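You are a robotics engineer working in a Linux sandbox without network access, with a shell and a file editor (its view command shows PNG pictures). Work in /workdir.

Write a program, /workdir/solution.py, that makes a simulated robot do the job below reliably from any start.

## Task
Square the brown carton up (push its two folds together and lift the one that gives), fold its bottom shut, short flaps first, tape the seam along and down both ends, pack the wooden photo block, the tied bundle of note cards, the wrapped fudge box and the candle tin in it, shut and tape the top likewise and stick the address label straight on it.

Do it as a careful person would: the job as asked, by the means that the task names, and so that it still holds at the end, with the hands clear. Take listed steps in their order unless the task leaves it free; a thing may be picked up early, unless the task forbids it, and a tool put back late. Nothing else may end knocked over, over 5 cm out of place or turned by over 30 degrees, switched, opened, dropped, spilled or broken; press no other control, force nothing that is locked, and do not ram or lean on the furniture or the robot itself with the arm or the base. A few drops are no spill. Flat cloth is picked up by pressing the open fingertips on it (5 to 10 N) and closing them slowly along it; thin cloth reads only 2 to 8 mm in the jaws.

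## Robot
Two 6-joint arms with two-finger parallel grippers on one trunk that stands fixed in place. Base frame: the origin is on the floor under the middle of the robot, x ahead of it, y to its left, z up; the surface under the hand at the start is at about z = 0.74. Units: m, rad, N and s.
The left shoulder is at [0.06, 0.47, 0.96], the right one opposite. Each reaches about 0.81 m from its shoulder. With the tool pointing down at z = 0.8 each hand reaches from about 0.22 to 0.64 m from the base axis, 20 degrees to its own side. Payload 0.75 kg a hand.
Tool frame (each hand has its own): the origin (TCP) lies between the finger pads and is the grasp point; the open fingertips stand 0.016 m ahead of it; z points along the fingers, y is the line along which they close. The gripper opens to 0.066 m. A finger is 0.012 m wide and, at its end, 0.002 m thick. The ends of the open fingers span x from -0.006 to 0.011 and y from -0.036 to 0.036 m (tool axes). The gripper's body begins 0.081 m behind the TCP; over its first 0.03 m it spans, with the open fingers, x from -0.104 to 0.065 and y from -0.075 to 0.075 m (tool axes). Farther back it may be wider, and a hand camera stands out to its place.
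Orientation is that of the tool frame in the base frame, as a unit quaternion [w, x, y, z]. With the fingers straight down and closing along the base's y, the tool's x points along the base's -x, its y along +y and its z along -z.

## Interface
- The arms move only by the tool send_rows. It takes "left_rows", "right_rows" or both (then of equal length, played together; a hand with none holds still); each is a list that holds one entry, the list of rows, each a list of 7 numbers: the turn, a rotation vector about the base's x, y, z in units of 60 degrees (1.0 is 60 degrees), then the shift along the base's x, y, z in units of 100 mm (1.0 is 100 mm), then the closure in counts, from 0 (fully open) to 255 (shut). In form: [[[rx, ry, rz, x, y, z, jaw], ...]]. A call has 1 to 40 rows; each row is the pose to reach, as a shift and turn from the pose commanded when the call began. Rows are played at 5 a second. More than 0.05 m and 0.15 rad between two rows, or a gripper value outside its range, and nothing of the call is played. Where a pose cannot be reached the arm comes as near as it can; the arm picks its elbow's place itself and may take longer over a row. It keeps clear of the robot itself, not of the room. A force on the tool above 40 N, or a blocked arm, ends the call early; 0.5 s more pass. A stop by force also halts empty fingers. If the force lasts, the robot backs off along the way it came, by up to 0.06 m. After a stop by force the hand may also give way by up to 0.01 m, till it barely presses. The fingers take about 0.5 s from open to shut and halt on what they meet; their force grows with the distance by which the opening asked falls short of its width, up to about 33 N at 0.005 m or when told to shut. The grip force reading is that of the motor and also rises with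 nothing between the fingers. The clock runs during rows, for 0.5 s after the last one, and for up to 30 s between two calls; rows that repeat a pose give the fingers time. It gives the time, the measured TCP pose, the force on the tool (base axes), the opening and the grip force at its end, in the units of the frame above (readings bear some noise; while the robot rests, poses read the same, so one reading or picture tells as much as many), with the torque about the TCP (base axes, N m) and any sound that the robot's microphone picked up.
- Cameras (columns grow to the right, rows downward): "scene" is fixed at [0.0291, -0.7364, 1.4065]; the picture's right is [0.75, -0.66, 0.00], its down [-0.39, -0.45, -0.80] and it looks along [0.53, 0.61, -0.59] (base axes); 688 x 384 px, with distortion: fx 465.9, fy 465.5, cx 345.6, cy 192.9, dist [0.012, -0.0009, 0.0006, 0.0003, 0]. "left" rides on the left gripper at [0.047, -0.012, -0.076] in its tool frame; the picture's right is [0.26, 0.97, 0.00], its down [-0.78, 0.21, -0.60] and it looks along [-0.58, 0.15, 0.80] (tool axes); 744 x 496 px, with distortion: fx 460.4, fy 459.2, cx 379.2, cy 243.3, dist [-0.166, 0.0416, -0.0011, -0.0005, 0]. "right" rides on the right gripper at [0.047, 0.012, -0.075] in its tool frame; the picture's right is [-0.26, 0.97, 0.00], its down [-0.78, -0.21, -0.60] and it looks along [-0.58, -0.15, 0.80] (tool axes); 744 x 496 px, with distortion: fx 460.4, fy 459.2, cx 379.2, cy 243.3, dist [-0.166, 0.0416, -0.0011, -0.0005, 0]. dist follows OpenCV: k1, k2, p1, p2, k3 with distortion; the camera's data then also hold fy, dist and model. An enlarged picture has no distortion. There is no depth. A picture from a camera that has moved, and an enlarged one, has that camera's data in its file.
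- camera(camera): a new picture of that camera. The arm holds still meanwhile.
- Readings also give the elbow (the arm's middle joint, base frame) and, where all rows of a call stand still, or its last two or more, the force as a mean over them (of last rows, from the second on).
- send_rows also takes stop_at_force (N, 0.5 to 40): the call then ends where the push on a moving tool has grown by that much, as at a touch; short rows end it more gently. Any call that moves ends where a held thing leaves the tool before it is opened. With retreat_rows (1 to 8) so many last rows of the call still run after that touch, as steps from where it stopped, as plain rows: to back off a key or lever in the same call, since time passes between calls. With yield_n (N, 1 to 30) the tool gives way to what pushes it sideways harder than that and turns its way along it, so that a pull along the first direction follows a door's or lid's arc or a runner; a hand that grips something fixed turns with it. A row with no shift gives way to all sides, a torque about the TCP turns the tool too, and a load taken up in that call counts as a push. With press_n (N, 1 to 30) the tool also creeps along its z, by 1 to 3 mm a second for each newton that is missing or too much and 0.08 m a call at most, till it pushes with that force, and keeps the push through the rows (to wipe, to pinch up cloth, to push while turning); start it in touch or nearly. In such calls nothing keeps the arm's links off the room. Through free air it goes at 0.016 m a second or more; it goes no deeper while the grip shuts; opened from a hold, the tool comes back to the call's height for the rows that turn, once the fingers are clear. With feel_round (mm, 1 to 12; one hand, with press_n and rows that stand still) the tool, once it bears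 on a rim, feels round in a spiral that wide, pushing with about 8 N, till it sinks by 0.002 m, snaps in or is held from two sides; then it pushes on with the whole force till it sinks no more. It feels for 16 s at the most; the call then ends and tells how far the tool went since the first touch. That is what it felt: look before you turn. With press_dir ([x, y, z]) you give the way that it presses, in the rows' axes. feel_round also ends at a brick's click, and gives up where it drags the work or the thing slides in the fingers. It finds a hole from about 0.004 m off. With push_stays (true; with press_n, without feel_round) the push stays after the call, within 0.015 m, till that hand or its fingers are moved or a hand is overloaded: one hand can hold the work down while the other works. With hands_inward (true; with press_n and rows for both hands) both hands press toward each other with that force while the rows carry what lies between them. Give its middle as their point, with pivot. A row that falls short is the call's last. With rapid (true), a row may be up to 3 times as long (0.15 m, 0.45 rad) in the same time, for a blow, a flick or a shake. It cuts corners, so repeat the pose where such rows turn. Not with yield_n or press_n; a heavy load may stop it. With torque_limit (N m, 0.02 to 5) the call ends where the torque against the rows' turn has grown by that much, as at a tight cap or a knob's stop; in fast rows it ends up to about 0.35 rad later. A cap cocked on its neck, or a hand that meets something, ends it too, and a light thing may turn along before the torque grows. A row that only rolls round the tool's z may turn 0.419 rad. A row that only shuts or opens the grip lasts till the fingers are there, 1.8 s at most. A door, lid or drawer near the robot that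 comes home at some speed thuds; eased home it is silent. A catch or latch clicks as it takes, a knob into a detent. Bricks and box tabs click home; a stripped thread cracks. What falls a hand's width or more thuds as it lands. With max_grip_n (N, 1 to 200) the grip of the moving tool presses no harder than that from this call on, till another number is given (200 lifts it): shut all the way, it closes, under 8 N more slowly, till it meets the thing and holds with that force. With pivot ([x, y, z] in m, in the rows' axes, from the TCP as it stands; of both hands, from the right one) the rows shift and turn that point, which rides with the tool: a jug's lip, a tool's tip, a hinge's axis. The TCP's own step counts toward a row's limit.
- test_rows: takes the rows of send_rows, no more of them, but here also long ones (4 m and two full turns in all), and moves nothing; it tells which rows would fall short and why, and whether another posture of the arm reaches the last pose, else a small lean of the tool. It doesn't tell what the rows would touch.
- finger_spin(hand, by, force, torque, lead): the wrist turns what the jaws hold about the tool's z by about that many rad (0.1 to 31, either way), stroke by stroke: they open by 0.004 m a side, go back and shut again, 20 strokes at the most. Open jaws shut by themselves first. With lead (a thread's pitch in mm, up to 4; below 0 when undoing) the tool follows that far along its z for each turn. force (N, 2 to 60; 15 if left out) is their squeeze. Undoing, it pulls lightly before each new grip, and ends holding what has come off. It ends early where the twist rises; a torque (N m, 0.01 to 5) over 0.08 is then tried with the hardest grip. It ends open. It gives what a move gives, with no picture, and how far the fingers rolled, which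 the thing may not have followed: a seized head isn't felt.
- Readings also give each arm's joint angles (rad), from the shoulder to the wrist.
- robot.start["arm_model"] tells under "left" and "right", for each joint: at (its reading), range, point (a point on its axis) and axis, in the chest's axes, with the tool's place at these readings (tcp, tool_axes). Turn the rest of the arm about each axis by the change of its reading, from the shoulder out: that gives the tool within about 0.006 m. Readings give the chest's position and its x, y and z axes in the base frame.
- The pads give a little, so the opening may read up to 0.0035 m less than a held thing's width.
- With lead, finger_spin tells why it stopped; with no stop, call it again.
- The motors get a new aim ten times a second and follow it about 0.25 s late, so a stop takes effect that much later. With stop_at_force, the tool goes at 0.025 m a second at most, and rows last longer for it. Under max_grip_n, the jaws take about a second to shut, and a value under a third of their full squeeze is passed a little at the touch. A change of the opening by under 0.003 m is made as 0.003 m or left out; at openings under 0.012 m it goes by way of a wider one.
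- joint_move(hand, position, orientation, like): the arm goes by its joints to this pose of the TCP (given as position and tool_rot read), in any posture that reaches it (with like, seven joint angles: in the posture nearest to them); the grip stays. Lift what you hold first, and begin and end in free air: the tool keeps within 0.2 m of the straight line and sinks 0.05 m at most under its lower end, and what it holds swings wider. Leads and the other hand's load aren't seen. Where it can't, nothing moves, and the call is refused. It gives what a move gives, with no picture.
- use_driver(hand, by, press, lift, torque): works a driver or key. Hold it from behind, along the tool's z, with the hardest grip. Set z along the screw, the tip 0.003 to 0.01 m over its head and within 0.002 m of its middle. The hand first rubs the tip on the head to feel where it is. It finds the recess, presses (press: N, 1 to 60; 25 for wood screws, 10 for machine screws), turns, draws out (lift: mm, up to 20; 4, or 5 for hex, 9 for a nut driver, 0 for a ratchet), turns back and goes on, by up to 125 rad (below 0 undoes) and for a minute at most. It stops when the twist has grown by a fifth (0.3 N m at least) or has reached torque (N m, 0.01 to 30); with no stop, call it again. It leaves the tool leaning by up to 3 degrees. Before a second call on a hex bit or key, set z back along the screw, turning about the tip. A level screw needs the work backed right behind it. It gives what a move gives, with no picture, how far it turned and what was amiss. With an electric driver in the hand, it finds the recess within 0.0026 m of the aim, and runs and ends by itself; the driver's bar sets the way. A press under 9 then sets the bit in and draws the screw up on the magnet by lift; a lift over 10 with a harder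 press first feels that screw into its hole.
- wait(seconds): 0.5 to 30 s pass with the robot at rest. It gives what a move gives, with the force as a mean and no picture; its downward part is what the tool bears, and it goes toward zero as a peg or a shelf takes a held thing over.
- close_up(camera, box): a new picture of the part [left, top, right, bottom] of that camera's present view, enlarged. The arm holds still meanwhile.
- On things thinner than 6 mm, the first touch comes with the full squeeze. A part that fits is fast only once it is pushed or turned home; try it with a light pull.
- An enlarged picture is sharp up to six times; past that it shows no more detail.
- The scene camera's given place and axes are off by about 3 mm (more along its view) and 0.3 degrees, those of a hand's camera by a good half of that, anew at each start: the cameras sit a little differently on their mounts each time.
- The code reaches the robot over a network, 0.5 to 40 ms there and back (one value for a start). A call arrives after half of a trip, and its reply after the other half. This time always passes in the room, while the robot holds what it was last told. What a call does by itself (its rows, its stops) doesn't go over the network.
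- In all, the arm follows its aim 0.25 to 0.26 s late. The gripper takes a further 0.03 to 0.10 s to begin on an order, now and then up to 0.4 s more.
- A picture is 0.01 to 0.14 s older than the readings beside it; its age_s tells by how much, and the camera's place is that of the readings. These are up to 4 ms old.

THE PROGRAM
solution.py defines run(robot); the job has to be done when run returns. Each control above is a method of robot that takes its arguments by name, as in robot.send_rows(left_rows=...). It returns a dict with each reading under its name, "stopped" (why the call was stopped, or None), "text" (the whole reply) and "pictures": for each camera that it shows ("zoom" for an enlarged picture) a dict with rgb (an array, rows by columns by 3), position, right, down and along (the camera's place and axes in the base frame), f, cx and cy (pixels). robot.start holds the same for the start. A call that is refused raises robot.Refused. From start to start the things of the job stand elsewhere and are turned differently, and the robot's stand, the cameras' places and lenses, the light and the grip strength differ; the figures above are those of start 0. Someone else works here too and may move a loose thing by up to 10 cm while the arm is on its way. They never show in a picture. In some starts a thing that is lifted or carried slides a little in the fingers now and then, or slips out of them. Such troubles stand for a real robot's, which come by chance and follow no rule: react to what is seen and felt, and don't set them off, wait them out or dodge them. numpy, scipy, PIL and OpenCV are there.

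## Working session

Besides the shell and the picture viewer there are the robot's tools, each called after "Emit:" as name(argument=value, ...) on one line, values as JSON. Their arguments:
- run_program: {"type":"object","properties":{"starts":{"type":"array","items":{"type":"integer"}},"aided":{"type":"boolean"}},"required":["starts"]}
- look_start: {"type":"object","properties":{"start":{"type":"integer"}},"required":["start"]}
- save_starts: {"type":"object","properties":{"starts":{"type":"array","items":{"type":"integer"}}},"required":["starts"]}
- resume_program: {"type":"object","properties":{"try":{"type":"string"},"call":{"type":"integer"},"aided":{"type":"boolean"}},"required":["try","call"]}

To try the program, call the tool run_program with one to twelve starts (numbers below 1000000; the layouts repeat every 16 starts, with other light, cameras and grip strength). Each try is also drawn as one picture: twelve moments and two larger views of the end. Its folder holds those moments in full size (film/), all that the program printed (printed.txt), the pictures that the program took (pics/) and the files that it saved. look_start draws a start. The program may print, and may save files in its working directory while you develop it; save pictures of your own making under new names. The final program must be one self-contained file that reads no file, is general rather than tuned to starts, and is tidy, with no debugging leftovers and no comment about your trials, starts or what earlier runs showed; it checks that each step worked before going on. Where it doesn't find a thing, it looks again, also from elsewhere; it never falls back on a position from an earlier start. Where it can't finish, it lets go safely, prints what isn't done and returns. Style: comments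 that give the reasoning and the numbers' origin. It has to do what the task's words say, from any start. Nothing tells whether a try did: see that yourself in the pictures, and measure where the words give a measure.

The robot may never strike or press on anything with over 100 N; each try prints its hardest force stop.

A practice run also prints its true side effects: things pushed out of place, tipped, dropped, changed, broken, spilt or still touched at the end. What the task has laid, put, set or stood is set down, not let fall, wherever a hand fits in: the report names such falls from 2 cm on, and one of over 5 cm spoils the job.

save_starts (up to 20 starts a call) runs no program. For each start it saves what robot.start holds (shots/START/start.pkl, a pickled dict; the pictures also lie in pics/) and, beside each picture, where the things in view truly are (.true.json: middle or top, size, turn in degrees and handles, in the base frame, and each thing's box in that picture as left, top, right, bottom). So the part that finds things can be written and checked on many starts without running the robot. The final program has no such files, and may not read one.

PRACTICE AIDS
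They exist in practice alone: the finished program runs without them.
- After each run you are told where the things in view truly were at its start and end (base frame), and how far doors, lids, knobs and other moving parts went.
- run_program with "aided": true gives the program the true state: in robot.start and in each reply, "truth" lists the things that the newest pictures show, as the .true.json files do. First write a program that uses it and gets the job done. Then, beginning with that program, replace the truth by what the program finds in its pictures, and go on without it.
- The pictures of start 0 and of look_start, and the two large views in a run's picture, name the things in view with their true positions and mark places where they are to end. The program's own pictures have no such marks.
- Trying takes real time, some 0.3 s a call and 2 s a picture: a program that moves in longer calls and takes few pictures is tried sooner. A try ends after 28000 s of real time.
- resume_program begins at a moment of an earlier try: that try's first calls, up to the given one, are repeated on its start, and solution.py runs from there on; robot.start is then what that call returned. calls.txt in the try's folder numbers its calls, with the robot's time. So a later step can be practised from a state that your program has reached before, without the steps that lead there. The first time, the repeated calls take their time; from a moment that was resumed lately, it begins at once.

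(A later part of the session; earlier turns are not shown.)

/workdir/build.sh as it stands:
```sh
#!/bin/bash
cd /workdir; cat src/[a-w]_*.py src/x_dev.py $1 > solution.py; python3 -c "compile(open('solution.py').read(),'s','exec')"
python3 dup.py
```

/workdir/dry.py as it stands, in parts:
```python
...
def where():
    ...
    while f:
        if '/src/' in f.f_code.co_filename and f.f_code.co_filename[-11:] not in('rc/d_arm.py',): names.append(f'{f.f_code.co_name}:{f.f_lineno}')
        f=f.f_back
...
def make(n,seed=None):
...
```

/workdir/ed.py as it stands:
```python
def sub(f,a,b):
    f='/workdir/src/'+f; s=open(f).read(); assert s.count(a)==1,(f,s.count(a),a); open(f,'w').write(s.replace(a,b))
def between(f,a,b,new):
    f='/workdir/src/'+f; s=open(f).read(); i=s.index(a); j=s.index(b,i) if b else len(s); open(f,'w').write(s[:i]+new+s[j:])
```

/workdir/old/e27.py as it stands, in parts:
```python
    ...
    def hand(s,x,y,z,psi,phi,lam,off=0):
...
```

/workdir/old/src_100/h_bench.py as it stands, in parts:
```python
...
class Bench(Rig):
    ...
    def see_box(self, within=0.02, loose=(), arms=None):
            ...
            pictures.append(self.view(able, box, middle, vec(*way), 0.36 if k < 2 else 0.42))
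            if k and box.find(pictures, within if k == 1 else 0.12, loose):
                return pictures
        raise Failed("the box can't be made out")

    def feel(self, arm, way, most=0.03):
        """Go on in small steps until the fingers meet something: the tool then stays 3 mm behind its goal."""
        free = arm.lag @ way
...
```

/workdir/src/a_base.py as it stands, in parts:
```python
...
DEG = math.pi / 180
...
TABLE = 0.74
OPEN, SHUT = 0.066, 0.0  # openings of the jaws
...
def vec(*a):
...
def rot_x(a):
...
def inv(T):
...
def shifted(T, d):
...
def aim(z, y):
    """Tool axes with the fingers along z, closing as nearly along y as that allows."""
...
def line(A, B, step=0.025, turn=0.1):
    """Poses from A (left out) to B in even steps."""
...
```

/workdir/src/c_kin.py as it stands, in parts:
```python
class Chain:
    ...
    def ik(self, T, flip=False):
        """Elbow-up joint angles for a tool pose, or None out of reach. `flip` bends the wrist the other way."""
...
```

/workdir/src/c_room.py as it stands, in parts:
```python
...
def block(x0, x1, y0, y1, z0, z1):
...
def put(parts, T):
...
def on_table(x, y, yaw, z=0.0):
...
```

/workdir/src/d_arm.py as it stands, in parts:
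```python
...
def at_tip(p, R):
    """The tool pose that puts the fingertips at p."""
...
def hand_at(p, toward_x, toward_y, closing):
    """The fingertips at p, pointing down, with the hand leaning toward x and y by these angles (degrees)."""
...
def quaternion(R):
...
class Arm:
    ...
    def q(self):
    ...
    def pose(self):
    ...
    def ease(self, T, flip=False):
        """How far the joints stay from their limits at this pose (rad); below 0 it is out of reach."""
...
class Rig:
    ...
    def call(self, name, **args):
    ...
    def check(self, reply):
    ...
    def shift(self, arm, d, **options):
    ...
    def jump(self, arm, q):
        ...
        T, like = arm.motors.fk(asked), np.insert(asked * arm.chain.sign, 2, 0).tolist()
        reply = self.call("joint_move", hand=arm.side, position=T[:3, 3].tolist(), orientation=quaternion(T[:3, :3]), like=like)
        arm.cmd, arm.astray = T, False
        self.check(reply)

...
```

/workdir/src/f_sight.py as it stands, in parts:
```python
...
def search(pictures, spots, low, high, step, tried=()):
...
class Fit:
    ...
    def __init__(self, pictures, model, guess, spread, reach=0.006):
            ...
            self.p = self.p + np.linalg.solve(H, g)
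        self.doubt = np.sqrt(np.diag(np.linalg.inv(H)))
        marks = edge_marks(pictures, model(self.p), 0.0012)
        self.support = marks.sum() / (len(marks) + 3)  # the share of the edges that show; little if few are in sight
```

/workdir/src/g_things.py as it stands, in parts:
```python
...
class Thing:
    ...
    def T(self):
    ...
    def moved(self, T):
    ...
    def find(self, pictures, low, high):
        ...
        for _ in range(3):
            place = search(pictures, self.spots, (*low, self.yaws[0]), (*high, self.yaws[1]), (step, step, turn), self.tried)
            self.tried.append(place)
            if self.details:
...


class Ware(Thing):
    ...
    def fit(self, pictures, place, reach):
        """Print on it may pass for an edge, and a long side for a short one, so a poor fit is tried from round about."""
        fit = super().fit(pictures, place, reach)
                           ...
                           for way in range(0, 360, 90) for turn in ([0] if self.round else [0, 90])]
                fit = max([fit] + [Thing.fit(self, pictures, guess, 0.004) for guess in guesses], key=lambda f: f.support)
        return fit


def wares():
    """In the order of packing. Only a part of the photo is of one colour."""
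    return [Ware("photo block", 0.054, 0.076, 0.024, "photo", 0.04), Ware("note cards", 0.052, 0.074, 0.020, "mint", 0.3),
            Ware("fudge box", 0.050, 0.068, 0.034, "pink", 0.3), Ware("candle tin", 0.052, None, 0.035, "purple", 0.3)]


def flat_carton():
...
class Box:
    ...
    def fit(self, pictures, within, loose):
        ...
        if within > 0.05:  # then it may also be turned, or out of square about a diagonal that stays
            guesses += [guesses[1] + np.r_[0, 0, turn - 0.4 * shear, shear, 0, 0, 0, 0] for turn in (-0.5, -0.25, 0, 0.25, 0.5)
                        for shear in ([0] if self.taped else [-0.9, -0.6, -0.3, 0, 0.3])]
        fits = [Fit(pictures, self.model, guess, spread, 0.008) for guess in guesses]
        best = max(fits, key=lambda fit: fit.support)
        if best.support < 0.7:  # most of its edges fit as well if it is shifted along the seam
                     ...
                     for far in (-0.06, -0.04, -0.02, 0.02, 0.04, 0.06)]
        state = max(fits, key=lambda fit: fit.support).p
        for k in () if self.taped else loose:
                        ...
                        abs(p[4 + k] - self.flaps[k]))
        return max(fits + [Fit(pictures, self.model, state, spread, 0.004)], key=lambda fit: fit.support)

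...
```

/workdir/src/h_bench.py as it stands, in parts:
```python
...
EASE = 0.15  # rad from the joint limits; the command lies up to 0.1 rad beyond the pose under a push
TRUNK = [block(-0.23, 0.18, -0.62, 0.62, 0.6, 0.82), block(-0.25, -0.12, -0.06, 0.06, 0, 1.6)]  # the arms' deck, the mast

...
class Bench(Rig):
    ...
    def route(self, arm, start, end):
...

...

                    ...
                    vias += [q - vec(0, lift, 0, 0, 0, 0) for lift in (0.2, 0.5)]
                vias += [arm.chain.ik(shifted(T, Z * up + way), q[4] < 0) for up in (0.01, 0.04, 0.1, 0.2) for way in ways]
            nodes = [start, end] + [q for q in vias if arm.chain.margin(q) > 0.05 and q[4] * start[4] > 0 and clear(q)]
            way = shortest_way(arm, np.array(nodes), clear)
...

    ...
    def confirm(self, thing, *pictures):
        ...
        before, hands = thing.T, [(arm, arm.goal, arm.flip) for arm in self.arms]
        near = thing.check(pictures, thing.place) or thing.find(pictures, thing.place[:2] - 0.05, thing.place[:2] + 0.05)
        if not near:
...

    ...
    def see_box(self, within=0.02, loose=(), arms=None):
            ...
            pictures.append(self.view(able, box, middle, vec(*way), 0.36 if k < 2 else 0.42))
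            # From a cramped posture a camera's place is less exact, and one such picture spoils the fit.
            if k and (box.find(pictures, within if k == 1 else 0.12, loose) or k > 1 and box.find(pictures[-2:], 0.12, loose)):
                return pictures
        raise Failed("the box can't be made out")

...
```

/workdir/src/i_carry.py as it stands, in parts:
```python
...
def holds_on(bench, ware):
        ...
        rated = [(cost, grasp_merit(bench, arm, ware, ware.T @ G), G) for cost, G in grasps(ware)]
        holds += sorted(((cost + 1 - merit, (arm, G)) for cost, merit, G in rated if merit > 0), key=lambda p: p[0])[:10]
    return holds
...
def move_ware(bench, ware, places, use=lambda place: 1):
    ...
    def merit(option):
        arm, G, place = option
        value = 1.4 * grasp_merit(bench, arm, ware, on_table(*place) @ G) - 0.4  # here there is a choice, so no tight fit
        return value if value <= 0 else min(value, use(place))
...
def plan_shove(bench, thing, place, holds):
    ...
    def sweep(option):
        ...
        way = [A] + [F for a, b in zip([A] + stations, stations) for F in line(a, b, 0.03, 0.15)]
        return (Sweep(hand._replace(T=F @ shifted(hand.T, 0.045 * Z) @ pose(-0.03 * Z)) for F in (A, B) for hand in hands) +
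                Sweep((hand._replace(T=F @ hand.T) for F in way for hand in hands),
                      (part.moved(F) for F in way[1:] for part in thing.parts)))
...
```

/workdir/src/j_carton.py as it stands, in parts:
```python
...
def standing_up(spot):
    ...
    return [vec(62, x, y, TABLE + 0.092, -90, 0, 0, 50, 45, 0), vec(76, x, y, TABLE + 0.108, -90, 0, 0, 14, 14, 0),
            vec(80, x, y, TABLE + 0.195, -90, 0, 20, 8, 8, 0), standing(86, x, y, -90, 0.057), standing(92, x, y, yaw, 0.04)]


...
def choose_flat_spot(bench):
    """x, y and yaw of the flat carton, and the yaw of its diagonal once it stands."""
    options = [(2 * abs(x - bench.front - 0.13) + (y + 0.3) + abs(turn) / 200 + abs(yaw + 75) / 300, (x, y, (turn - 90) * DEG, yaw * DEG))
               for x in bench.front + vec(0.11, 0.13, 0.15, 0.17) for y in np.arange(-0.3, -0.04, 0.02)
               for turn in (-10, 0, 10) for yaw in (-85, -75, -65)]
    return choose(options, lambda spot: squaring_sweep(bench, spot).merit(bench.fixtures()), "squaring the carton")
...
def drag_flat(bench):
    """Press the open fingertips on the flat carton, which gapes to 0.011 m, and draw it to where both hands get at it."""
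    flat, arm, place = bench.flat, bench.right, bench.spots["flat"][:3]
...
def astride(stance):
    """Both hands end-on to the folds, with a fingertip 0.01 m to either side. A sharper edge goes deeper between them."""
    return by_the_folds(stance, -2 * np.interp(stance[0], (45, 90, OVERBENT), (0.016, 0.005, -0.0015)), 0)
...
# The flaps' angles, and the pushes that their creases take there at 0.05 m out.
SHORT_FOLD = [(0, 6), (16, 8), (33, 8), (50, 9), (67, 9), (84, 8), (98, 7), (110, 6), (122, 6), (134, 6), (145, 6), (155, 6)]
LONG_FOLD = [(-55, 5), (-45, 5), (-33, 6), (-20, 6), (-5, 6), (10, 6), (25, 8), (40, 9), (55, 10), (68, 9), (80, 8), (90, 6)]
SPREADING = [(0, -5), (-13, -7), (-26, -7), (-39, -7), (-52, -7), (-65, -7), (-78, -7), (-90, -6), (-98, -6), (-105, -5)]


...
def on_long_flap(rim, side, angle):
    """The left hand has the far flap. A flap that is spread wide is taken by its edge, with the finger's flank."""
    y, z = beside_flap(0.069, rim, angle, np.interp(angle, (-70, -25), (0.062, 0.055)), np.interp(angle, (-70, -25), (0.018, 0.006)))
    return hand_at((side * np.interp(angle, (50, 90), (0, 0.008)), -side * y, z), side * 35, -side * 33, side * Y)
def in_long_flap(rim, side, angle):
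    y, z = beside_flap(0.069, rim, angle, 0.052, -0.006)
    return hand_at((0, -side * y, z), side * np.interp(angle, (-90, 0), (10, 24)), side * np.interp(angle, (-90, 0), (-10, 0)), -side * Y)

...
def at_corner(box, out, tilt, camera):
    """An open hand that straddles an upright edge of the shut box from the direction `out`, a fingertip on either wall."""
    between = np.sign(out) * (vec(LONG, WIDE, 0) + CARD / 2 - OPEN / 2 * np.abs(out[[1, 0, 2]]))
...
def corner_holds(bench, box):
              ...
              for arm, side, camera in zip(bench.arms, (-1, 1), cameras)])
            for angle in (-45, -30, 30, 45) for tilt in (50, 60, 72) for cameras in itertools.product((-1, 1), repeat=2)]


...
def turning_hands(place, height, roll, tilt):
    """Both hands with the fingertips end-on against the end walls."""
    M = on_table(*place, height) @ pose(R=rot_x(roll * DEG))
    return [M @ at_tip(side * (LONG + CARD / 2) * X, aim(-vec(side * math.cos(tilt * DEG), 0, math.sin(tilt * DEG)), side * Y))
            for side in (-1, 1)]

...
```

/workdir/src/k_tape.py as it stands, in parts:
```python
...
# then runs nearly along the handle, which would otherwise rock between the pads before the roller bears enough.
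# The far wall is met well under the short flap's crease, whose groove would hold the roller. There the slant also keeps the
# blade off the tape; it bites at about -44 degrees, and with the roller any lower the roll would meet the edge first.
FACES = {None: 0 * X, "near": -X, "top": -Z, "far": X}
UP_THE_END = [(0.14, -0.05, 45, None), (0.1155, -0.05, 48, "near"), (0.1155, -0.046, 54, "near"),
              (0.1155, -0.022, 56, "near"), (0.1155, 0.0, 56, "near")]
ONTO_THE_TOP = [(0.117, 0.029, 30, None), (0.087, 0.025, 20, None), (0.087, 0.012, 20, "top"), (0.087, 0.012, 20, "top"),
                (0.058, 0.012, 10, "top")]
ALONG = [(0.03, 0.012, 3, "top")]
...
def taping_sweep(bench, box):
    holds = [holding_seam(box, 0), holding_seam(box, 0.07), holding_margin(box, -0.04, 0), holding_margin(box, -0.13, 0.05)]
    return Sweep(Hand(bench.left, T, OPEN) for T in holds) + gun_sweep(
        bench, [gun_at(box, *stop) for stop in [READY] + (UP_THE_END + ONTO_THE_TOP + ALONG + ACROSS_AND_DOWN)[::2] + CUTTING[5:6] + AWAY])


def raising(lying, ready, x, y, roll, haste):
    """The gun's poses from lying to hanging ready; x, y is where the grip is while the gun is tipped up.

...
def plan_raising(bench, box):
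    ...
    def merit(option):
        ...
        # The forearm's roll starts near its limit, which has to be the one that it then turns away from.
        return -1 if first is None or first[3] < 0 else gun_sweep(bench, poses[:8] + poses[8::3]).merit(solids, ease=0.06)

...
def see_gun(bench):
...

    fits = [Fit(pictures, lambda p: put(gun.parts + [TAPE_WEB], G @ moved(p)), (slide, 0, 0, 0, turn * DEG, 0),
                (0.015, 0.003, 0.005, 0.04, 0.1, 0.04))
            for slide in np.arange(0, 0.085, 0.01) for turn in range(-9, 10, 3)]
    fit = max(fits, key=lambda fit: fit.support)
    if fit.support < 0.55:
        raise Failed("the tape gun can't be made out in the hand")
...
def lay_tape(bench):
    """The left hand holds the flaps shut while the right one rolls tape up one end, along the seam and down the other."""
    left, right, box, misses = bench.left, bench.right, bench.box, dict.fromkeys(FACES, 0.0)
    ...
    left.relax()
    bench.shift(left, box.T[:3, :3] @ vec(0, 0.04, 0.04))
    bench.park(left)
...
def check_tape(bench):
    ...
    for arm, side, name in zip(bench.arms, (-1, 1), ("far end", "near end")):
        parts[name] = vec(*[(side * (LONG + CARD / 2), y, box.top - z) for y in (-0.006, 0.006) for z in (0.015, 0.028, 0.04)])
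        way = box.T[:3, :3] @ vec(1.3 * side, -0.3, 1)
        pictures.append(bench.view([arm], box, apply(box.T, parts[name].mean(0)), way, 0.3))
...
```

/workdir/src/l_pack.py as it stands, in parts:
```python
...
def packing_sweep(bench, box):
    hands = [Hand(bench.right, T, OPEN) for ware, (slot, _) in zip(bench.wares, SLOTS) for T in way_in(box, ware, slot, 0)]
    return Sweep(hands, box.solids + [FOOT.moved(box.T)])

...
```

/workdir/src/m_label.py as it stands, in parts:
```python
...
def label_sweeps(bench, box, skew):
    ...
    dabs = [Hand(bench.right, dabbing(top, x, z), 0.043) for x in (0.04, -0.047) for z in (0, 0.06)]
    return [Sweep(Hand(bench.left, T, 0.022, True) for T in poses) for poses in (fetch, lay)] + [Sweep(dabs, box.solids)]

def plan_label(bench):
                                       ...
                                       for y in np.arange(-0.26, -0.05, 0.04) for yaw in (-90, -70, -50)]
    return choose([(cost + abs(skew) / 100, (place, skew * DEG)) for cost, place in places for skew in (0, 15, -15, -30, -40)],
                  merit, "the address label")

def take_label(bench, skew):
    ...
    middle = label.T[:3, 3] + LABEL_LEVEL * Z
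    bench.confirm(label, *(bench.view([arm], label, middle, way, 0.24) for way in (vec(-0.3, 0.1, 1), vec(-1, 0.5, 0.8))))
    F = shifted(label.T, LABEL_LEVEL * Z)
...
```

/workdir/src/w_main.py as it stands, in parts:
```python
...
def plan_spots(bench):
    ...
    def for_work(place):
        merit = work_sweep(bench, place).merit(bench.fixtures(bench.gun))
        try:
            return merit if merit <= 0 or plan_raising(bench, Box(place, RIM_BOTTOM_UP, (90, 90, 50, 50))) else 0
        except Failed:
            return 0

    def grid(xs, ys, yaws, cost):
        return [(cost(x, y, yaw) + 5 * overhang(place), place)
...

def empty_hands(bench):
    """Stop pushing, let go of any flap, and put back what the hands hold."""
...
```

```bash
cd /workdir; export OMP_NUM_THREADS=1 OPENBLAS_NUM_THREADS=1; python3 - <<'E'
from ed import *
sub('d_arm.py','''        reply = self.call("joint_move", hand=arm.side, position=T[:3, 3].tolist(), orientation=quaternion(T[:3, :3]), like=like)''',
'''        reply = self.call("joint_move", hand=arm.side, position=T[:3, 3].tolist(), orientation=quaternion(T[:3, :3]),
                          like=like)''')
sub('g_things.py','''            place = search(pictures, self.spots, (*low, self.yaws[0]), (*high, self.yaws[1]), (step, step, turn), self.tried)''',
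'''            place = search(pictures, self.spots, (*low, self.yaws[0]), (*high, self.yaws[1]), (step, step, turn),
                           self.tried)''')
sub('g_things.py','''"""Print on it may pass for an edge, and a long side for a short one, so a poor fit is tried from round about."""''',
'''"""Print may pass for an edge, and a long side for a short one, so a poor fit is tried from round about."""''')
sub('g_things.py','''                fit = max([fit] + [Thing.fit(self, pictures, guess, 0.004) for guess in guesses], key=lambda f: f.support)''',
'''                fit = best_of([fit] + [Thing.fit(self, pictures, guess, 0.004) for guess in guesses])''')
sub('g_things.py','''    return [Ware("photo block", 0.054, 0.076, 0.024, "photo", 0.04), Ware("note cards", 0.052, 0.074, 0.020, "mint", 0.3),
            Ware("fudge box", 0.050, 0.068, 0.034, "pink", 0.3), Ware("candle tin", 0.052, None, 0.035, "purple", 0.3)]''',
'''    return [Ware("photo block", 0.054, 0.076, 0.024, "photo", 0.04),
            Ware("note cards", 0.052, 0.074, 0.020, "mint", 0.3),
            Ware("fudge box", 0.050, 0.068, 0.034, "pink", 0.3),
            Ware("candle tin", 0.052, None, 0.035, "purple", 0.3)]''')
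sub('g_things.py','''            guesses += [guesses[1] + np.r_[0, 0, turn - 0.4 * shear, shear, 0, 0, 0, 0] for turn in (-0.5, -0.25, 0, 0.25, 0.5)
''','''            guesses += [guesses[1] + np.r_[0, 0, turn - 0.4 * shear, shear, 0, 0, 0, 0]
                        for turn in (-0.5, -0.25, 0, 0.25, 0.5)
''')
sub('g_things.py','best = max(fits, key=lambda fit: fit.support)','best = best_of(fits)')
sub('g_things.py','state = max(fits, key=lambda fit: fit.support).p','state = best_of(fits).p')
sub('g_things.py','return max(fits + [Fit(pictures, self.model, state, spread, 0.004)], key=lambda fit: fit.support)','return best_of(fits + [Fit(pictures, self.model, state, spread, 0.004)])')
between('f_sight.py',"        self.support = marks.sum()",None,'''        self.support = marks.sum() / (len(marks) + 3)  # the share of the edges that show; little if few are in sight


def best_of(fits):
    return max(fits, key=lambda fit: fit.support)
''')
sub('f_sight.py','''        self.doubt = np.sqrt(np.diag(np.linalg.inv(H)))
''','')
sub('k_tape.py','''    fits = [Fit(pictures, lambda p: put(gun.parts + [TAPE_WEB], G @ moved(p)), (slide, 0, 0, 0, turn * DEG, 0),
                (0.015, 0.003, 0.005, 0.04, 0.1, 0.04))
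            for slide in np.arange(0, 0.085, 0.01) for turn in range(-9, 10, 3)]
    fit = max(fits, key=lambda fit: fit.support)
''','''    fit = best_of(Fit(pictures, lambda p: put(gun.parts + [TAPE_WEB], G @ moved(p)), (slide, 0, 0, 0, turn * DEG, 0),
                      (0.015, 0.003, 0.005, 0.04, 0.1, 0.04))
                  for slide in np.arange(0, 0.085, 0.01) for turn in range(-9, 10, 3))
''')
sub('h_bench.py','''TRUNK = [block(-0.23, 0.18, -0.62, 0.62, 0.6, 0.82), block(-0.25, -0.12, -0.06, 0.06, 0, 1.6)]  # the arms' deck, the mast''',
'''TRUNK = [block(-0.23, 0.18, -0.62, 0.62, 0.6, 0.82), block(-0.25, -0.12, -0.06, 0.06, 0, 1.6)]  # the deck, the mast''')
sub('h_bench.py','''                vias += [arm.chain.ik(shifted(T, Z * up + way), q[4] < 0) for up in (0.01, 0.04, 0.1, 0.2) for way in ways]''',
'''                vias += [arm.chain.ik(shifted(T, Z * up + way), q[4] < 0)
                         for up in (0.01, 0.04, 0.1, 0.2) for way in ways]''')
sub('h_bench.py','''        near = thing.check(pictures, thing.place) or thing.find(pictures, thing.place[:2] - 0.05, thing.place[:2] + 0.05)''',
'''        near = thing.check(pictures, thing.place) or thing.find(pictures, before[:2, 3] - 0.05, before[:2, 3] + 0.05)''')
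sub('h_bench.py','''            # From a cramped posture a camera's place is less exact, and one such picture spoils the fit.
            if k and (box.find(pictures, within if k == 1 else 0.12, loose) or k > 1 and box.find(pictures[-2:], 0.12, loose)):
                return pictures
''','''            if k and box.find(pictures, within if k == 1 else 0.12, loose):
                return pictures
            # From a cramped posture a camera's place is less exact, and one such picture spoils the fit.
            if k > 1 and box.find(pictures[-2:], 0.12, loose):
                return pictures
''')
sub('i_carry.py','''        holds += sorted(((cost + 1 - merit, (arm, G)) for cost, merit, G in rated if merit > 0), key=lambda p: p[0])[:10]''',
'''        usable = [(cost + 1 - merit, (arm, G)) for cost, merit, G in rated if merit > 0]
        holds += sorted(usable, key=lambda pair: pair[0])[:10]''')
sub('i_carry.py','''  # here there is a choice, so no tight fit''','''  # given the choice, no tight fit''')
sub('i_carry.py','''        return (Sweep(hand._replace(T=F @ shifted(hand.T, 0.045 * Z) @ pose(-0.03 * Z)) for F in (A, B) for hand in hands) +
''','''        coming = [hand._replace(T=shifted(hand.T, 0.045 * Z) @ pose(-0.03 * Z)) for hand in hands]
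        return (Sweep(hand._replace(T=F @ hand.T) for F in (A, B) for hand in coming) +
''')
sub('j_carton.py','''            vec(80, x, y, TABLE + 0.195, -90, 0, 20, 8, 8, 0), standing(86, x, y, -90, 0.057), standing(92, x, y, yaw, 0.04)]''',
'''            vec(80, x, y, TABLE + 0.195, -90, 0, 20, 8, 8, 0),
            standing(86, x, y, -90, 0.057), standing(92, x, y, yaw, 0.04)]''')
sub('j_carton.py',''' + abs(yaw + 75) / 300, (x, y, (turn - 90) * DEG, yaw * DEG))
''',''' + abs(yaw + 75) / 300,
                (x, y, (turn - 90) * DEG, yaw * DEG))
''')
sub('j_carton.py','''and draw it to where both hands get at it."""''','''and draw it within both hands' reach."""''')
sub('j_carton.py','''"""Both hands end-on to the folds, with a fingertip 0.01 m to either side. A sharper edge goes deeper between them."""''','''"""Both hands end-on to the folds, a fingertip 0.01 m to either side. A sharper edge goes deeper between them."""''')
sub('j_carton.py','''(110, 6), (122, 6), (134, 6), (145, 6), (155, 6)]''','''
              (110, 6), (122, 6), (134, 6), (145, 6), (155, 6)]''')
sub('j_carton.py','''(25, 8), (40, 9), (55, 10), (68, 9), (80, 8), (90, 6)]''','''
             (25, 8), (40, 9), (55, 10), (68, 9), (80, 8), (90, 6)]''')
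sub('j_carton.py','''(-65, -7), (-78, -7), (-90, -6), (-98, -6), (-105, -5)]''','''
             (-65, -7), (-78, -7), (-90, -6), (-98, -6), (-105, -5)]''')
sub('j_carton.py','''    y, z = beside_flap(0.069, rim, angle, np.interp(angle, (-70, -25), (0.062, 0.055)), np.interp(angle, (-70, -25), (0.018, 0.006)))''',
'''    out, off = np.interp(angle, (-70, -25), (0.062, 0.055)), np.interp(angle, (-70, -25), (0.018, 0.006))
    y, z = beside_flap(0.069, rim, angle, out, off)''')
sub('j_carton.py','''    y, z = beside_flap(0.069, rim, angle, 0.052, -0.006)
    return hand_at((0, -side * y, z), side * np.interp(angle, (-90, 0), (10, 24)), side * np.interp(angle, (-90, 0), (-10, 0)), -side * Y)''',
'''    """The far flap ends at the edge of the left arm's reach, so that hand keeps leaning toward its shoulder."""
    y, z = beside_flap(0.069, rim, angle, 0.052, -0.006)
    along, across = np.interp(angle, (-90, 0), (10 if side > 0 else 22, 24)), np.interp(angle, (-90, 0), (-10, 0))
    return hand_at((0, -side * y, z), side * along, side * across, -side * Y)''')
sub('j_carton.py','''"""An open hand that straddles an upright edge of the shut box from the direction `out`, a fingertip on either wall."""''','''"""An open hand astride an upright edge of the shut box, from the direction `out`: a fingertip on either wall."""''')
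sub('j_carton.py','''            for angle in (-45, -30, 30, 45) for tilt in (50, 60, 72) for cameras in itertools.product((-1, 1), repeat=2)]''',
'''            for angle in (-45, -30, 30, 45) for tilt in (50, 60, 72)
            for cameras in itertools.product((-1, 1), repeat=2)]''')
sub('j_carton.py','''    M = on_table(*place, height) @ pose(R=rot_x(roll * DEG))
    return [M @ at_tip(side * (LONG + CARD / 2) * X, aim(-vec(side * math.cos(tilt * DEG), 0, math.sin(tilt * DEG)), side * Y))
            for side in (-1, 1)]''','''    M = on_table(*place, height) @ pose(R=rot_x(roll * DEG))
    c, s = math.cos(tilt * DEG), math.sin(tilt * DEG)
    return [M @ at_tip(side * (LONG + CARD / 2) * X, aim(-vec(side * c, 0, s), side * Y)) for side in (-1, 1)]''')
sub('k_tape.py','''# The far wall is met well under the short flap's crease, whose groove would hold the roller. There the slant also keeps the
# blade off the tape; it bites at about -44 degrees, and with the roller any lower the roll would meet the edge first.
''','''# The far wall is met well under the short flap's crease, whose groove would hold the roller. There the slant also
# keeps the blade off the tape. It bites at about -44 degrees; with the roller any lower, the roll meets the edge first.
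''')
sub('k_tape.py','''ONTO_THE_TOP = [(0.117, 0.029, 30, None), (0.087, 0.025, 20, None), (0.087, 0.012, 20, "top"), (0.087, 0.012, 20, "top"),
                (0.058, 0.012, 10, "top")]''','''ONTO_THE_TOP = [(0.117, 0.029, 30, None), (0.087, 0.025, 20, None), (0.087, 0.012, 20, "top"),
                (0.087, 0.012, 20, "top"), (0.058, 0.012, 10, "top")]''')
between('k_tape.py','    holds = [holding_seam(box, 0), holding_seam','def raising(','''    holds = [holding_seam(box, 0), holding_seam(box, 0.07),
             holding_margin(box, -0.04, 0), holding_margin(box, -0.13, 0.05)]
    stops = [READY] + (UP_THE_END + ONTO_THE_TOP + ALONG + ACROSS_AND_DOWN)[::2] + CUTTING[5:6] + AWAY
    return Sweep(Hand(bench.left, T, OPEN) for T in holds) + gun_sweep(bench, [gun_at(box, *stop) for stop in stops])


''')
sub('k_tape.py','''        return -1 if first is None or first[3] < 0 else gun_sweep(bench, poses[:8] + poses[8::3]).merit(solids, ease=0.06)''',
'''        if first is None or first[3] < 0:
            return -1
        return gun_sweep(bench, poses[:8] + poses[8::3]).merit(solids, ease=0.06)''')
sub('k_tape.py','''"""The left hand holds the flaps shut while the right one rolls tape up one end, along the seam and down the other."""''','''"""The left hand holds the flaps shut; the right one rolls tape up one end, along the seam and down the other."""''')
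sub('k_tape.py','''        parts[name] = vec(*[(side * (LONG + CARD / 2), y, box.top - z) for y in (-0.006, 0.006) for z in (0.015, 0.028, 0.04)])''',
'''        parts[name] = vec(*[(side * (LONG + CARD / 2), y, box.top - z)
                            for y in (-0.006, 0.006) for z in (0.015, 0.028, 0.04)])''')
sub('l_pack.py','''    hands = [Hand(bench.right, T, OPEN) for ware, (slot, _) in zip(bench.wares, SLOTS) for T in way_in(box, ware, slot, 0)]''',
'''    hands = [Hand(bench.right, T, OPEN)
             for ware, (slot, _) in zip(bench.wares, SLOTS) for T in way_in(box, ware, slot, 0)]''')
sub('m_label.py','''    return [Sweep(Hand(bench.left, T, 0.022, True) for T in poses) for poses in (fetch, lay)] + [Sweep(dabs, box.solids)]''',
'''    fetch, lay = (Sweep(Hand(bench.left, T, 0.022, True) for T in poses) for poses in (fetch, lay))
    return fetch, lay, Sweep(dabs, box.solids)''')
sub('m_label.py','''    return choose([(cost + abs(skew) / 100, (place, skew * DEG)) for cost, place in places for skew in (0, 15, -15, -30, -40)],
                  merit, "the address label")''','''    options = [(cost + abs(skew) / 100, (place, skew * DEG))
               for cost, place in places for skew in (0, 15, -15, -30, -40)]
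    return choose(options, merit, "the address label")''')
sub('m_label.py','''    bench.confirm(label, *(bench.view([arm], label, middle, way, 0.24) for way in (vec(-0.3, 0.1, 1), vec(-1, 0.5, 0.8))))''',
'''    pictures = [bench.view([arm], label, middle, way, 0.24) for way in (vec(-0.3, 0.1, 1), vec(-1, 0.5, 0.8))]
    bench.confirm(label, *pictures)''')
between('w_main.py','    def grid(xs, ys, yaws, cost):','def empty_hands','''    def for_turning(place):
        return min(turning_sweep(bench, place).merit(fixtures), caging_merit(bench, Box(place, RIM_BOTTOM_UP)))

    def for_packing(place):
        return packing_sweep(bench, Box(place, RIM_UPRIGHT, (0, 0, -60, -60))).merit(fixtures)

    def grid(y_from, y_to, yaws, cost):
        return [(cost(x, y, yaw) + 5 * overhang(place), place)
                for x in np.arange(0.345, 0.44, 0.015) for y in np.arange(y_from, y_to, 0.02) for yaw in yaws
                for place in [vec(x, y, yaw * DEG)] if overhang(place) < 0.045]

    y_work = np.clip(bench.gun.place[1] + 0.45, -0.1, 0)
    spots = bench.spots = {"gun": bench.gun.place, "flat": choose_flat_spot(bench)}
    places = grid(-0.12, 0.05, (-60, -50, -40),
                  lambda x, y, yaw: 2 * abs(y - y_work) + abs(yaw + 50) / 100 + abs(x - 0.375))
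    spots["work"] = choose(places, for_work, "working on the box")
    places = grid(-0.2, 0.01, (-90,), lambda x, y, yaw: abs(y - spots["work"][1] + 0.04) + abs(x - 0.4))
    spots["turn"] = choose(places, for_turning, "turning the box over")
    places = grid(-0.27, -0.05, (-90, -70, -50), lambda x, y, yaw: 2 * (y + 0.27) + abs(yaw + 50) / 200 + abs(x - 0.39))
    spots["pack"] = choose(places, for_packing, "packing")
    stations = [box_in_stance(standing_up(spots["flat"])[-1]).T, on_table(*spots["work"]), on_table(*spots["turn"])]
    feet = [FOOT.moved(F) for a, b in zip(stations, stations[1:]) for F in line(a, b, 0.04, 0.2)]
    round_it = block(-0.13, 0.13, -0.17, 0.17, 0, 0.01).moved(on_table(*spots["pack"]))  # a hand must get at the wares
    sweeps = [squaring_sweep(bench, spots["flat"]), work_sweep(bench, spots["work"]),
              turning_sweep(bench, spots["turn"]), Sweep([], feet + [round_it])]
    bench.wanted = np.concatenate([sweep.low for sweep in sweeps])


''')
E
sed -i 's/[ \t]*$//' src/[a-w]_*.py; grep -n doubt src/*.py; awk 'length>120{print FILENAME":"FNR": "$0}' src/[a-w]_*.py; python3 -m pyflakes --version 2>&1 | head -1; ./dall.sh $(seq 0 15) 2>&1 | grep -vE "'gun'" | cut -c1-170 | head -90
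```

```text
python3.13: No module named pyflakes
layout 0
   raising (0.38, -0.48, 10, 6)
   raising (0.38, -0.57, 7.5, 2)
   right ease 0.025 [-0.28  0.38  1.83  2.98 -0.91 -0.11] @travel:145<grip_handle:101<take_gun:117
   right ease 0.029 [-0.28  0.41  1.84  2.97 -0.87 -0.11] @grip_handle:103<take_gun:117<tape_once:285
   right trunk 0.018  @roll_tape:203<lay_tape:240<tape_once:286
   right ease 0.022 [-0.28  0.36  1.82  2.98 -0.93 -0.12] @return_gun:141<empty_hands:69<tape_once:287
    calls 583 rows 4454 pics 71 picks 12 cpu 64
layout 2
   raising (0.42, -0.48, 7.5, 2)
   raising (0.42, -0.48, 7.5, 2)
   right trunk 0.018  @roll_tape:203<lay_tape:240<tape_once:286
    calls 583 rows 4400 pics 70 picks 13 cpu 43
layout 4
   raising (0.38, -0.48, 7.5, 6)
   raising (0.38, -0.48, 7.5, 6)
   right trunk 0.018  @roll_tape:203<lay_tape:240<tape_once:286
    calls 580 rows 4474 pics 71 picks 12 cpu 74
layout 6
   raising (0.38, -0.48, 7.5, 2)
   RETRY the left arm can't reach [0.459 0.002 0.963]
   raising (0.38, -0.48, 7.5, 2)
   RETRY the left arm can't reach [0.459 0.002 0.963]
   raising (0.38, -0.48, 7.5, 2)
   RETRY the left arm can't reach [0.459 0.002 0.963]
   raising (0.38, -0.48, 7.5, 2)
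   RETRY the left arm can't reach [0.459 0.002 0.963]
   raising (0.38, -0.48, 7.5, 2)
   FAILED the left arm can't reach [0.459 0.002 0.963] ['tape_seam:293', 'attempt:280', 'tape_once:286', 'lay_tape:247', 'shift:205', 'go:196', 'play:33', 'command:129']
    calls 423 rows 3856 pics 51 picks 9 cpu 24
layout 8
   raising (0.42, -0.57, 5, 2)
   RETRY the left arm can't reach [0.459 0.002 0.963]
   raising (0.42, -0.57, 5, 2)
   RETRY the left arm can't reach [0.459 0.002 0.963]
   raising (0.38, -0.52, 5, 2)
   RETRY the left arm can't reach [0.459 0.002 0.963]
   raising (0.38, -0.52, 5, 2)
   RETRY the left arm can't reach [0.459 0.002 0.963]
   raising (0.38, -0.52, 5, 2)
   FAILED the left arm can't reach [0.459 0.002 0.963] ['tape_seam:293', 'attempt:280', 'tape_once:286', 'lay_tape:247', 'shift:205', 'go:196', 'play:33', 'command:129']
    calls 392 rows 3701 pics 48 picks 7 cpu 20
layout 10
   left feeder 0.001  @pick_up:36<move_ware:82<move_aside:116
   left feeder 0.002  @pick_up:38<move_ware:82<move_aside:116
   raising (0.42, -0.48, 7.5, 2)
   RETRY the left arm can't reach [0.459 0.002 0.963]
   raising (0.42, -0.48, 7.5, 2)
   RETRY the left arm can't reach [0.459 0.002 0.963]
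   raising (0.42, -0.48, 7.5, 2)
   RETRY the left arm can't reach [0.459 0.002 0.963]
   raising (0.42, -0.48, 7.5, 2)
   RETRY the left arm can't reach [0.459 0.002 0.963]
   raising (0.42, -0.48, 7.5, 2)
   FAILED the left arm can't reach [0.459 0.002 0.963] ['tape_seam:293', 'attempt:280', 'tape_once:286', 'lay_tape:247', 'shift:205', 'go:196', 'play:33', 'command:129']
    calls 405 rows 3717 pics 49 picks 8 cpu 28
layout 12
   raising (0.38, -0.57, 5, 2)
   raising (0.38, -0.57, 5, 2)
   right trunk 0.018  @roll_tape:203<lay_tape:240<tape_once:286
    calls 607 rows 4510 pics 73 picks 14 cpu 47
layout 14
   raising (0.42, -0.48, 7.5, 2)
   raising (0.42, -0.48, 7.5, 2)
   right trunk 0.018  @roll_tape:203<lay_tape:240<tape_once:286
    calls 585 rows 4490 pics 70 picks 13 cpu 40
layout 1
   raising (0.42, -0.48, 7.5, 2)
   raising (0.38, -0.48, 5, 2)
   right ease 0.034 [ 0.18  0.26  2.03  3.03 -0.88  0.34] @travel:145<grip_handle:101<take_gun:117
   right ease 0.037 [ 0.18  0.29  2.04  3.03 -0.84  0.34] @grip_handle:103<take_gun:117<tape_once:285
   right trunk 0.018  @roll_tape:203<lay_tape:240<tape_once:286
   right ease 0.031 [ 0.18  0.24  2.02  3.03 -0.91  0.34] @return_gun:141<empty_hands:69<tape_once:287
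    calls 586 rows 4498 pics 70 picks 13 cpu 49
layout 3
   right feeder 0.003  @put_down:68<move_ware:85<move_aside:116
   raising (0.38, -0.48, 3, 6)
   raising (0.38, -0.48, 3, 6)
   right trunk 0.018  @roll_tape:203<lay_tape:240<tape_once:286
    calls 608 rows 4663 pics 73 picks 14 cpu 57
layout 5
   raising (0.42, -0.48, 3, 2)
   raising (0.42, -0.48, 3, 2)
   right trunk 0.018  @roll_tape:203<lay_tape:240<tape_once:286
    calls 572 rows 4421 pics 69 picks 12 cpu 43
layout 7
   raising (0.42, -0.48, 7.5, 2)
   raising (0.42, -0.48, 7.5, 2)
   right trunk 0.018  @roll_tape:203<lay_tape:240<tape_once:286
    calls 585 rows 4510 pics 70 picks 13 cpu 46
```

```bash
cd /workdir; export OMP_NUM_THREADS=1 OPENBLAS_NUM_THREADS=1; cat v/a.txt v/b.txt | grep -E "layout|'gun'" | paste - - | sed "s/.*layout/layout/; s/'gun': \[[^]]*\], //" | sort -k2 -n | cut -c1-170; for r in runs/10[12]_start*; do n=${r##*start}; echo "$((n%16)) $(grep -o "'work': \[[^]]*\]" $r/out.txt)"; done | sort -n | tr '\n' ';'
```

```text
layout 0	    {'flat': [0.372, -0.26, -90.0, -85.0], 'work': [0.375, -0.1, -50.0], 'turn': [0.375, -0.2, -90.0], 'pack': [0.39, -0.27, -50.0]}
layout 1	    {'flat': [0.39, -0.06, -90.0, -65.0], 'work': [0.375, -0.02, -50.0], 'turn': [0.39, -0.0, -90.0], 'pack': [0.375, -0.25, -50.0]}
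layout 2	    {'flat': [0.416, -0.12, -90.0, -65.0], 'work': [0.39, -0.04, -50.0], 'turn': [0.405, -0.08, -90.0], 'pack': [0.405, -0.27, -50.0]}
layout 3	    {'flat': [0.372, -0.28, -90.0, -75.0], 'work': [0.375, -0.1, -50.0], 'turn': [0.375, -0.2, -90.0], 'pack': [0.39, -0.27, -50.0]}
layout 4	    {'flat': [0.374, -0.26, -90.0, -85.0], 'work': [0.375, -0.1, -50.0], 'turn': [0.42, -0.2, -90.0], 'pack': [0.39, -0.27, -50.0]}
layout 5	    {'flat': [0.37, -0.12, -90.0, -75.0], 'work': [0.375, -0.08, -50.0], 'turn': [0.39, -0.12, -90.0], 'pack': [0.39, -0.27, -50.0]}
layout 6	    {'flat': [0.416, -0.24, -90.0, -75.0], 'work': [0.405, -0.1, -50.0], 'turn': [0.405, -0.14, -90.0], 'pack': [0.405, -0.27, -50.0]}
layout 7	    {'flat': [0.376, -0.1, -90.0, -75.0], 'work': [0.375, -0.06, -50.0], 'turn': [0.39, -0.06, -90.0], 'pack': [0.39, -0.27, -50.0]}
layout 8	    {'flat': [0.422, -0.18, -90.0, -75.0], 'work': [0.405, -0.1, -50.0], 'turn': [0.405, -0.14, -90.0], 'pack': [0.405, -0.27, -50.0]}
layout 9	    {'flat': [0.378, -0.06, -90.0, -65.0], 'work': [0.36, 0.0, -50.0], 'turn': [0.39, -0.0, -90.0], 'pack': [0.36, -0.27, -50.0]}
layout 10	    {'flat': [0.404, -0.2, -90.0, -75.0], 'work': [0.405, -0.1, -50.0], 'turn': [0.39, -0.14, -90.0], 'pack': [0.405, -0.27, -50.0]}
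layout 11	    {'flat': [0.426, -0.06, -90.0, -65.0], 'work': [0.375, 0.0, -50.0], 'turn': [0.39, -0.04, -90.0], 'pack': [0.405, -0.21, -50.0]}
layout 12	    {'flat': [0.374, -0.24, -90.0, -75.0], 'work': [0.375, -0.1, -50.0], 'turn': [0.405, -0.14, -90.0], 'pack': [0.39, -0.27, -50.0]}
layout 13	    {'flat': [0.366, -0.1, -90.0, -75.0], 'work': [0.375, -0.06, -50.0], 'turn': [0.39, -0.1, -90.0], 'pack': [0.39, -0.27, -50.0]}
layout 14	    {'flat': [0.37, -0.12, -90.0, -65.0], 'work': [0.375, -0.04, -50.0], 'turn': [0.375, -0.06, -90.0], 'pack': [0.39, -0.27, -50.0]}
layout 15	    {'flat': [0.368, -0.1, -90.0, -75.0], 'work': [0.375, -0.08, -50.0], 'turn': [0.375, -0.1, -90.0], 'pack': [0.39, -0.27, -50.0]}
0 ;0 'work': [0.36, -0.1, -50.0];1 'work': [0.375, -0.02, -50.0];1 'work': [0.375, -0.02, -50.0];2 'work': [0.39, -0.04, -50.0];3 'work': [0.36, -0.1, -50.0];3 'work': [0.36, -0.1, -50.0];3 'work': [0.36, -0.1, -50.0];4 'work': [0.36, -0.1, -50.0];5 'work': [0.375, -0.08, -50.0];5 'work': [0.375, -0.08, -50.0];6 'work': [0.39, -0.06, -50.0];7 ;7 'work': [0.375, -0.08, -50.0];8 'work': [0.39, -0.06, -50.0];8 'work': [0.39, -0.06, -50.0];9 'work': [0.375, 0.0, -50.0];9 'work': [0.375, 0.0, -50.0];9 'work': [0.375, 0.0, -50.0];11 'work': [0.375, 0.0, -50.0];12 'work': [0.36, -0.1, -50.0];13 'work': [0.375, -0.08, -50.0];14 'work': [0.375, -0.06, -50.0];15 'work': [0.375, -0.08, -50.0];
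```

```bash
cd /workdir; export OMP_NUM_THREADS=1 OPENBLAS_NUM_THREADS=1; python3 - <<'E'
from ed import *
sub('w_main.py','''        merit = work_sweep(bench, place).merit(bench.fixtures(bench.gun))
        try:
''','''        merit = work_sweep(bench, place).merit(bench.fixtures(bench.gun))
        if merit > 0:  # the left arm is nearly stretched, and the box may stand 0.012 m off and creep as it is taped
            merit = min(merit, max(0.05, work_sweep(bench, place + (0.015, -0.02, 0)).merit([])))
        try:
''')
sub('k_tape.py','''    bench.shift(left, box.T[:3, :3] @ vec(0, 0.04, 0.04))''','''    bench.shift(left, box.T[:3, :3] @ vec(-0.025, 0.035, 0.035))''')
E
cat > q2.py <<'E'
from dry import *
for n in map(int,sys.argv[1:]):
    b=make(n); t0=time.time(); plan_spots(b); w=b.spots['work']; box=Box(w,RIM_BOTTOM_UP)
    e=lambda T:round(b.left.ease(T),2)
    print(n,np.round(w*(1,1,1/DEG),3),f'{time.time()-t0:.0f}s','merit',round(work_sweep(b,w).merit(b.fixtures(b.gun)),2),'retreat',e(shifted(holding_margin(box,-0.04,0.002),box.T[:3,:3]@vec(-0.025,0.035,0.035))),e(shifted(holding_margin(box,-0.04,0.002),box.T[:3,:3]@vec(0,0.04,0.04))),e(holding_margin(box,-0.04,0.03)),'spread',e(box.T@in_long_flap(RIM_UPRIGHT,-1,-90)),plan_raising(b,Box(w,RIM_BOTTOM_UP,(90,90,50,50))),flush=True)
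E
(python3 q2.py 0 1 2 3 4 5 6 7 > v/a.txt 2>&1 &); python3 q2.py 8 9 10 11 12 13 14 15 > v/b.txt 2>&1; sleep 45; cat v/a.txt v/b.txt
```

```text
0 [  0.375  -0.1   -50.   ] 32s merit 0.7 retreat 0.5 0.3 0.4 spread 0.35 (0.38, -0.48, 10, 6)
1 [  0.375  -0.02  -50.   ] 16s merit 0.7 retreat 0.69 0.6 0.63 spread 0.57 (0.42, -0.48, 7.5, 2)
2 [  0.39  -0.06 -50.  ] 7s merit 0.7 retreat 0.55 0.43 0.47 spread 0.43 (0.42, -0.48, 7.5, 2)
3 [  0.375  -0.1   -50.   ] 23s merit 0.7 retreat 0.48 0.31 0.38 spread 0.33 (0.38, -0.48, 3, 6)
4 [  0.375  -0.1   -50.   ] 42s merit 0.7 retreat 0.5 0.3 0.4 spread 0.35 (0.38, -0.48, 7.5, 6)
5 [  0.375  -0.08  -50.   ] 9s merit 0.7 retreat 0.54 0.43 0.46 spread 0.41 (0.42, -0.48, 3, 2)
6 [  0.39  -0.08 -50.  ] 8s merit 0.7 retreat 0.51 0.33 0.42 spread 0.38 (0.38, -0.48, 7.5, 2)
8 [  0.39  -0.08 -50.  ] 10s merit 0.7 retreat 0.49 0.33 0.4 spread 0.36 (0.42, -0.57, 5, 2)
9 [  0.36   0.   -50.  ] 13s merit 0.7 retreat 0.76 0.68 0.71 spread 0.6 (0.42, -0.48, 7.5, 2)
10 [  0.39  -0.08 -50.  ] 5s merit 0.7 retreat 0.5 0.32 0.41 spread 0.37 (0.42, -0.48, 7.5, 2)
11 [  0.375  -0.02  -50.   ] 11s merit 0.7 retreat 0.69 0.6 0.63 spread 0.58 (0.42, -0.48, 10, 2)
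12 [  0.375  -0.1   -50.   ] 14s merit 0.7 retreat 0.51 0.3 0.41 spread 0.36 (0.38, -0.57, 5, 2)
13 [  0.375  -0.06  -50.   ] 27s merit 0.7 retreat 0.58 0.47 0.5 spread 0.45 (0.38, -0.57, 5, 2)
14 [  0.375  -0.04  -50.   ] 12s merit 0.7 retreat 0.64 0.54 0.57 spread 0.51 (0.42, -0.48, 7.5, 2)
15 [  0.375  -0.08  -50.   ] 8s merit 0.7 retreat 0.55 0.43 0.46 spread 0.41 (0.42, -0.48, 3, 2)
```

```bash
cd /workdir; export OMP_NUM_THREADS=1 OPENBLAS_NUM_THREADS=1; sed -i 's/place + (0.015, -0.02, 0)/place + (0.02, -0.028, 0)/' src/w_main.py; (python3 q2.py 0 2 3 5 > v/a.txt 2>&1 &); python3 q2.py 6 8 10 12 15 7 > v/b.txt 2>&1; sleep 20; cat v/a.txt v/b.txt
```

```text
0 [  0.36  -0.1  -50.  ] 33s merit 0.7 retreat 0.55 0.43 0.45 spread 0.4 (0.38, -0.48, 10, 6)
2 [  0.39  -0.06 -50.  ] 9s merit 0.7 retreat 0.55 0.43 0.47 spread 0.43 (0.42, -0.48, 7.5, 2)
3 [  0.36  -0.1  -50.  ] 24s merit 0.7 retreat 0.53 0.41 0.44 spread 0.38 (0.38, -0.48, 3, 6)
5 [  0.375  -0.08  -50.   ] 6s merit 0.7 retreat 0.54 0.43 0.46 spread 0.41 (0.42, -0.48, 3, 2)
6 [  0.39  -0.06 -50.  ] 9s merit 0.7 retreat 0.56 0.45 0.49 spread 0.44 (0.38, -0.48, 7.5, 2)
8 [  0.39  -0.06 -50.  ] 11s merit 0.7 retreat 0.54 0.43 0.47 spread 0.42 (0.42, -0.57, 5, 2)
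10 [  0.39  -0.06 -50.  ] 7s merit 0.7 retreat 0.55 0.43 0.47 spread 0.42 (0.42, -0.48, 7.5, 2)
12 [  0.36  -0.1  -50.  ] 14s merit 0.7 retreat 0.56 0.43 0.46 spread 0.41 (0.38, -0.57, 5, 2)
15 [  0.375  -0.08  -50.   ] 7s merit 0.7 retreat 0.55 0.43 0.46 spread 0.41 (0.42, -0.48, 3, 2)
7 [  0.375  -0.06  -50.   ] 10s merit 0.7 retreat 0.6 0.5 0.53 spread 0.47 (0.42, -0.48, 7.5, 2)
```

```bash
cd /workdir; ./build.sh; rm -rf old/src_103; cp -r src old/src_103
```

```text
(no output)
```

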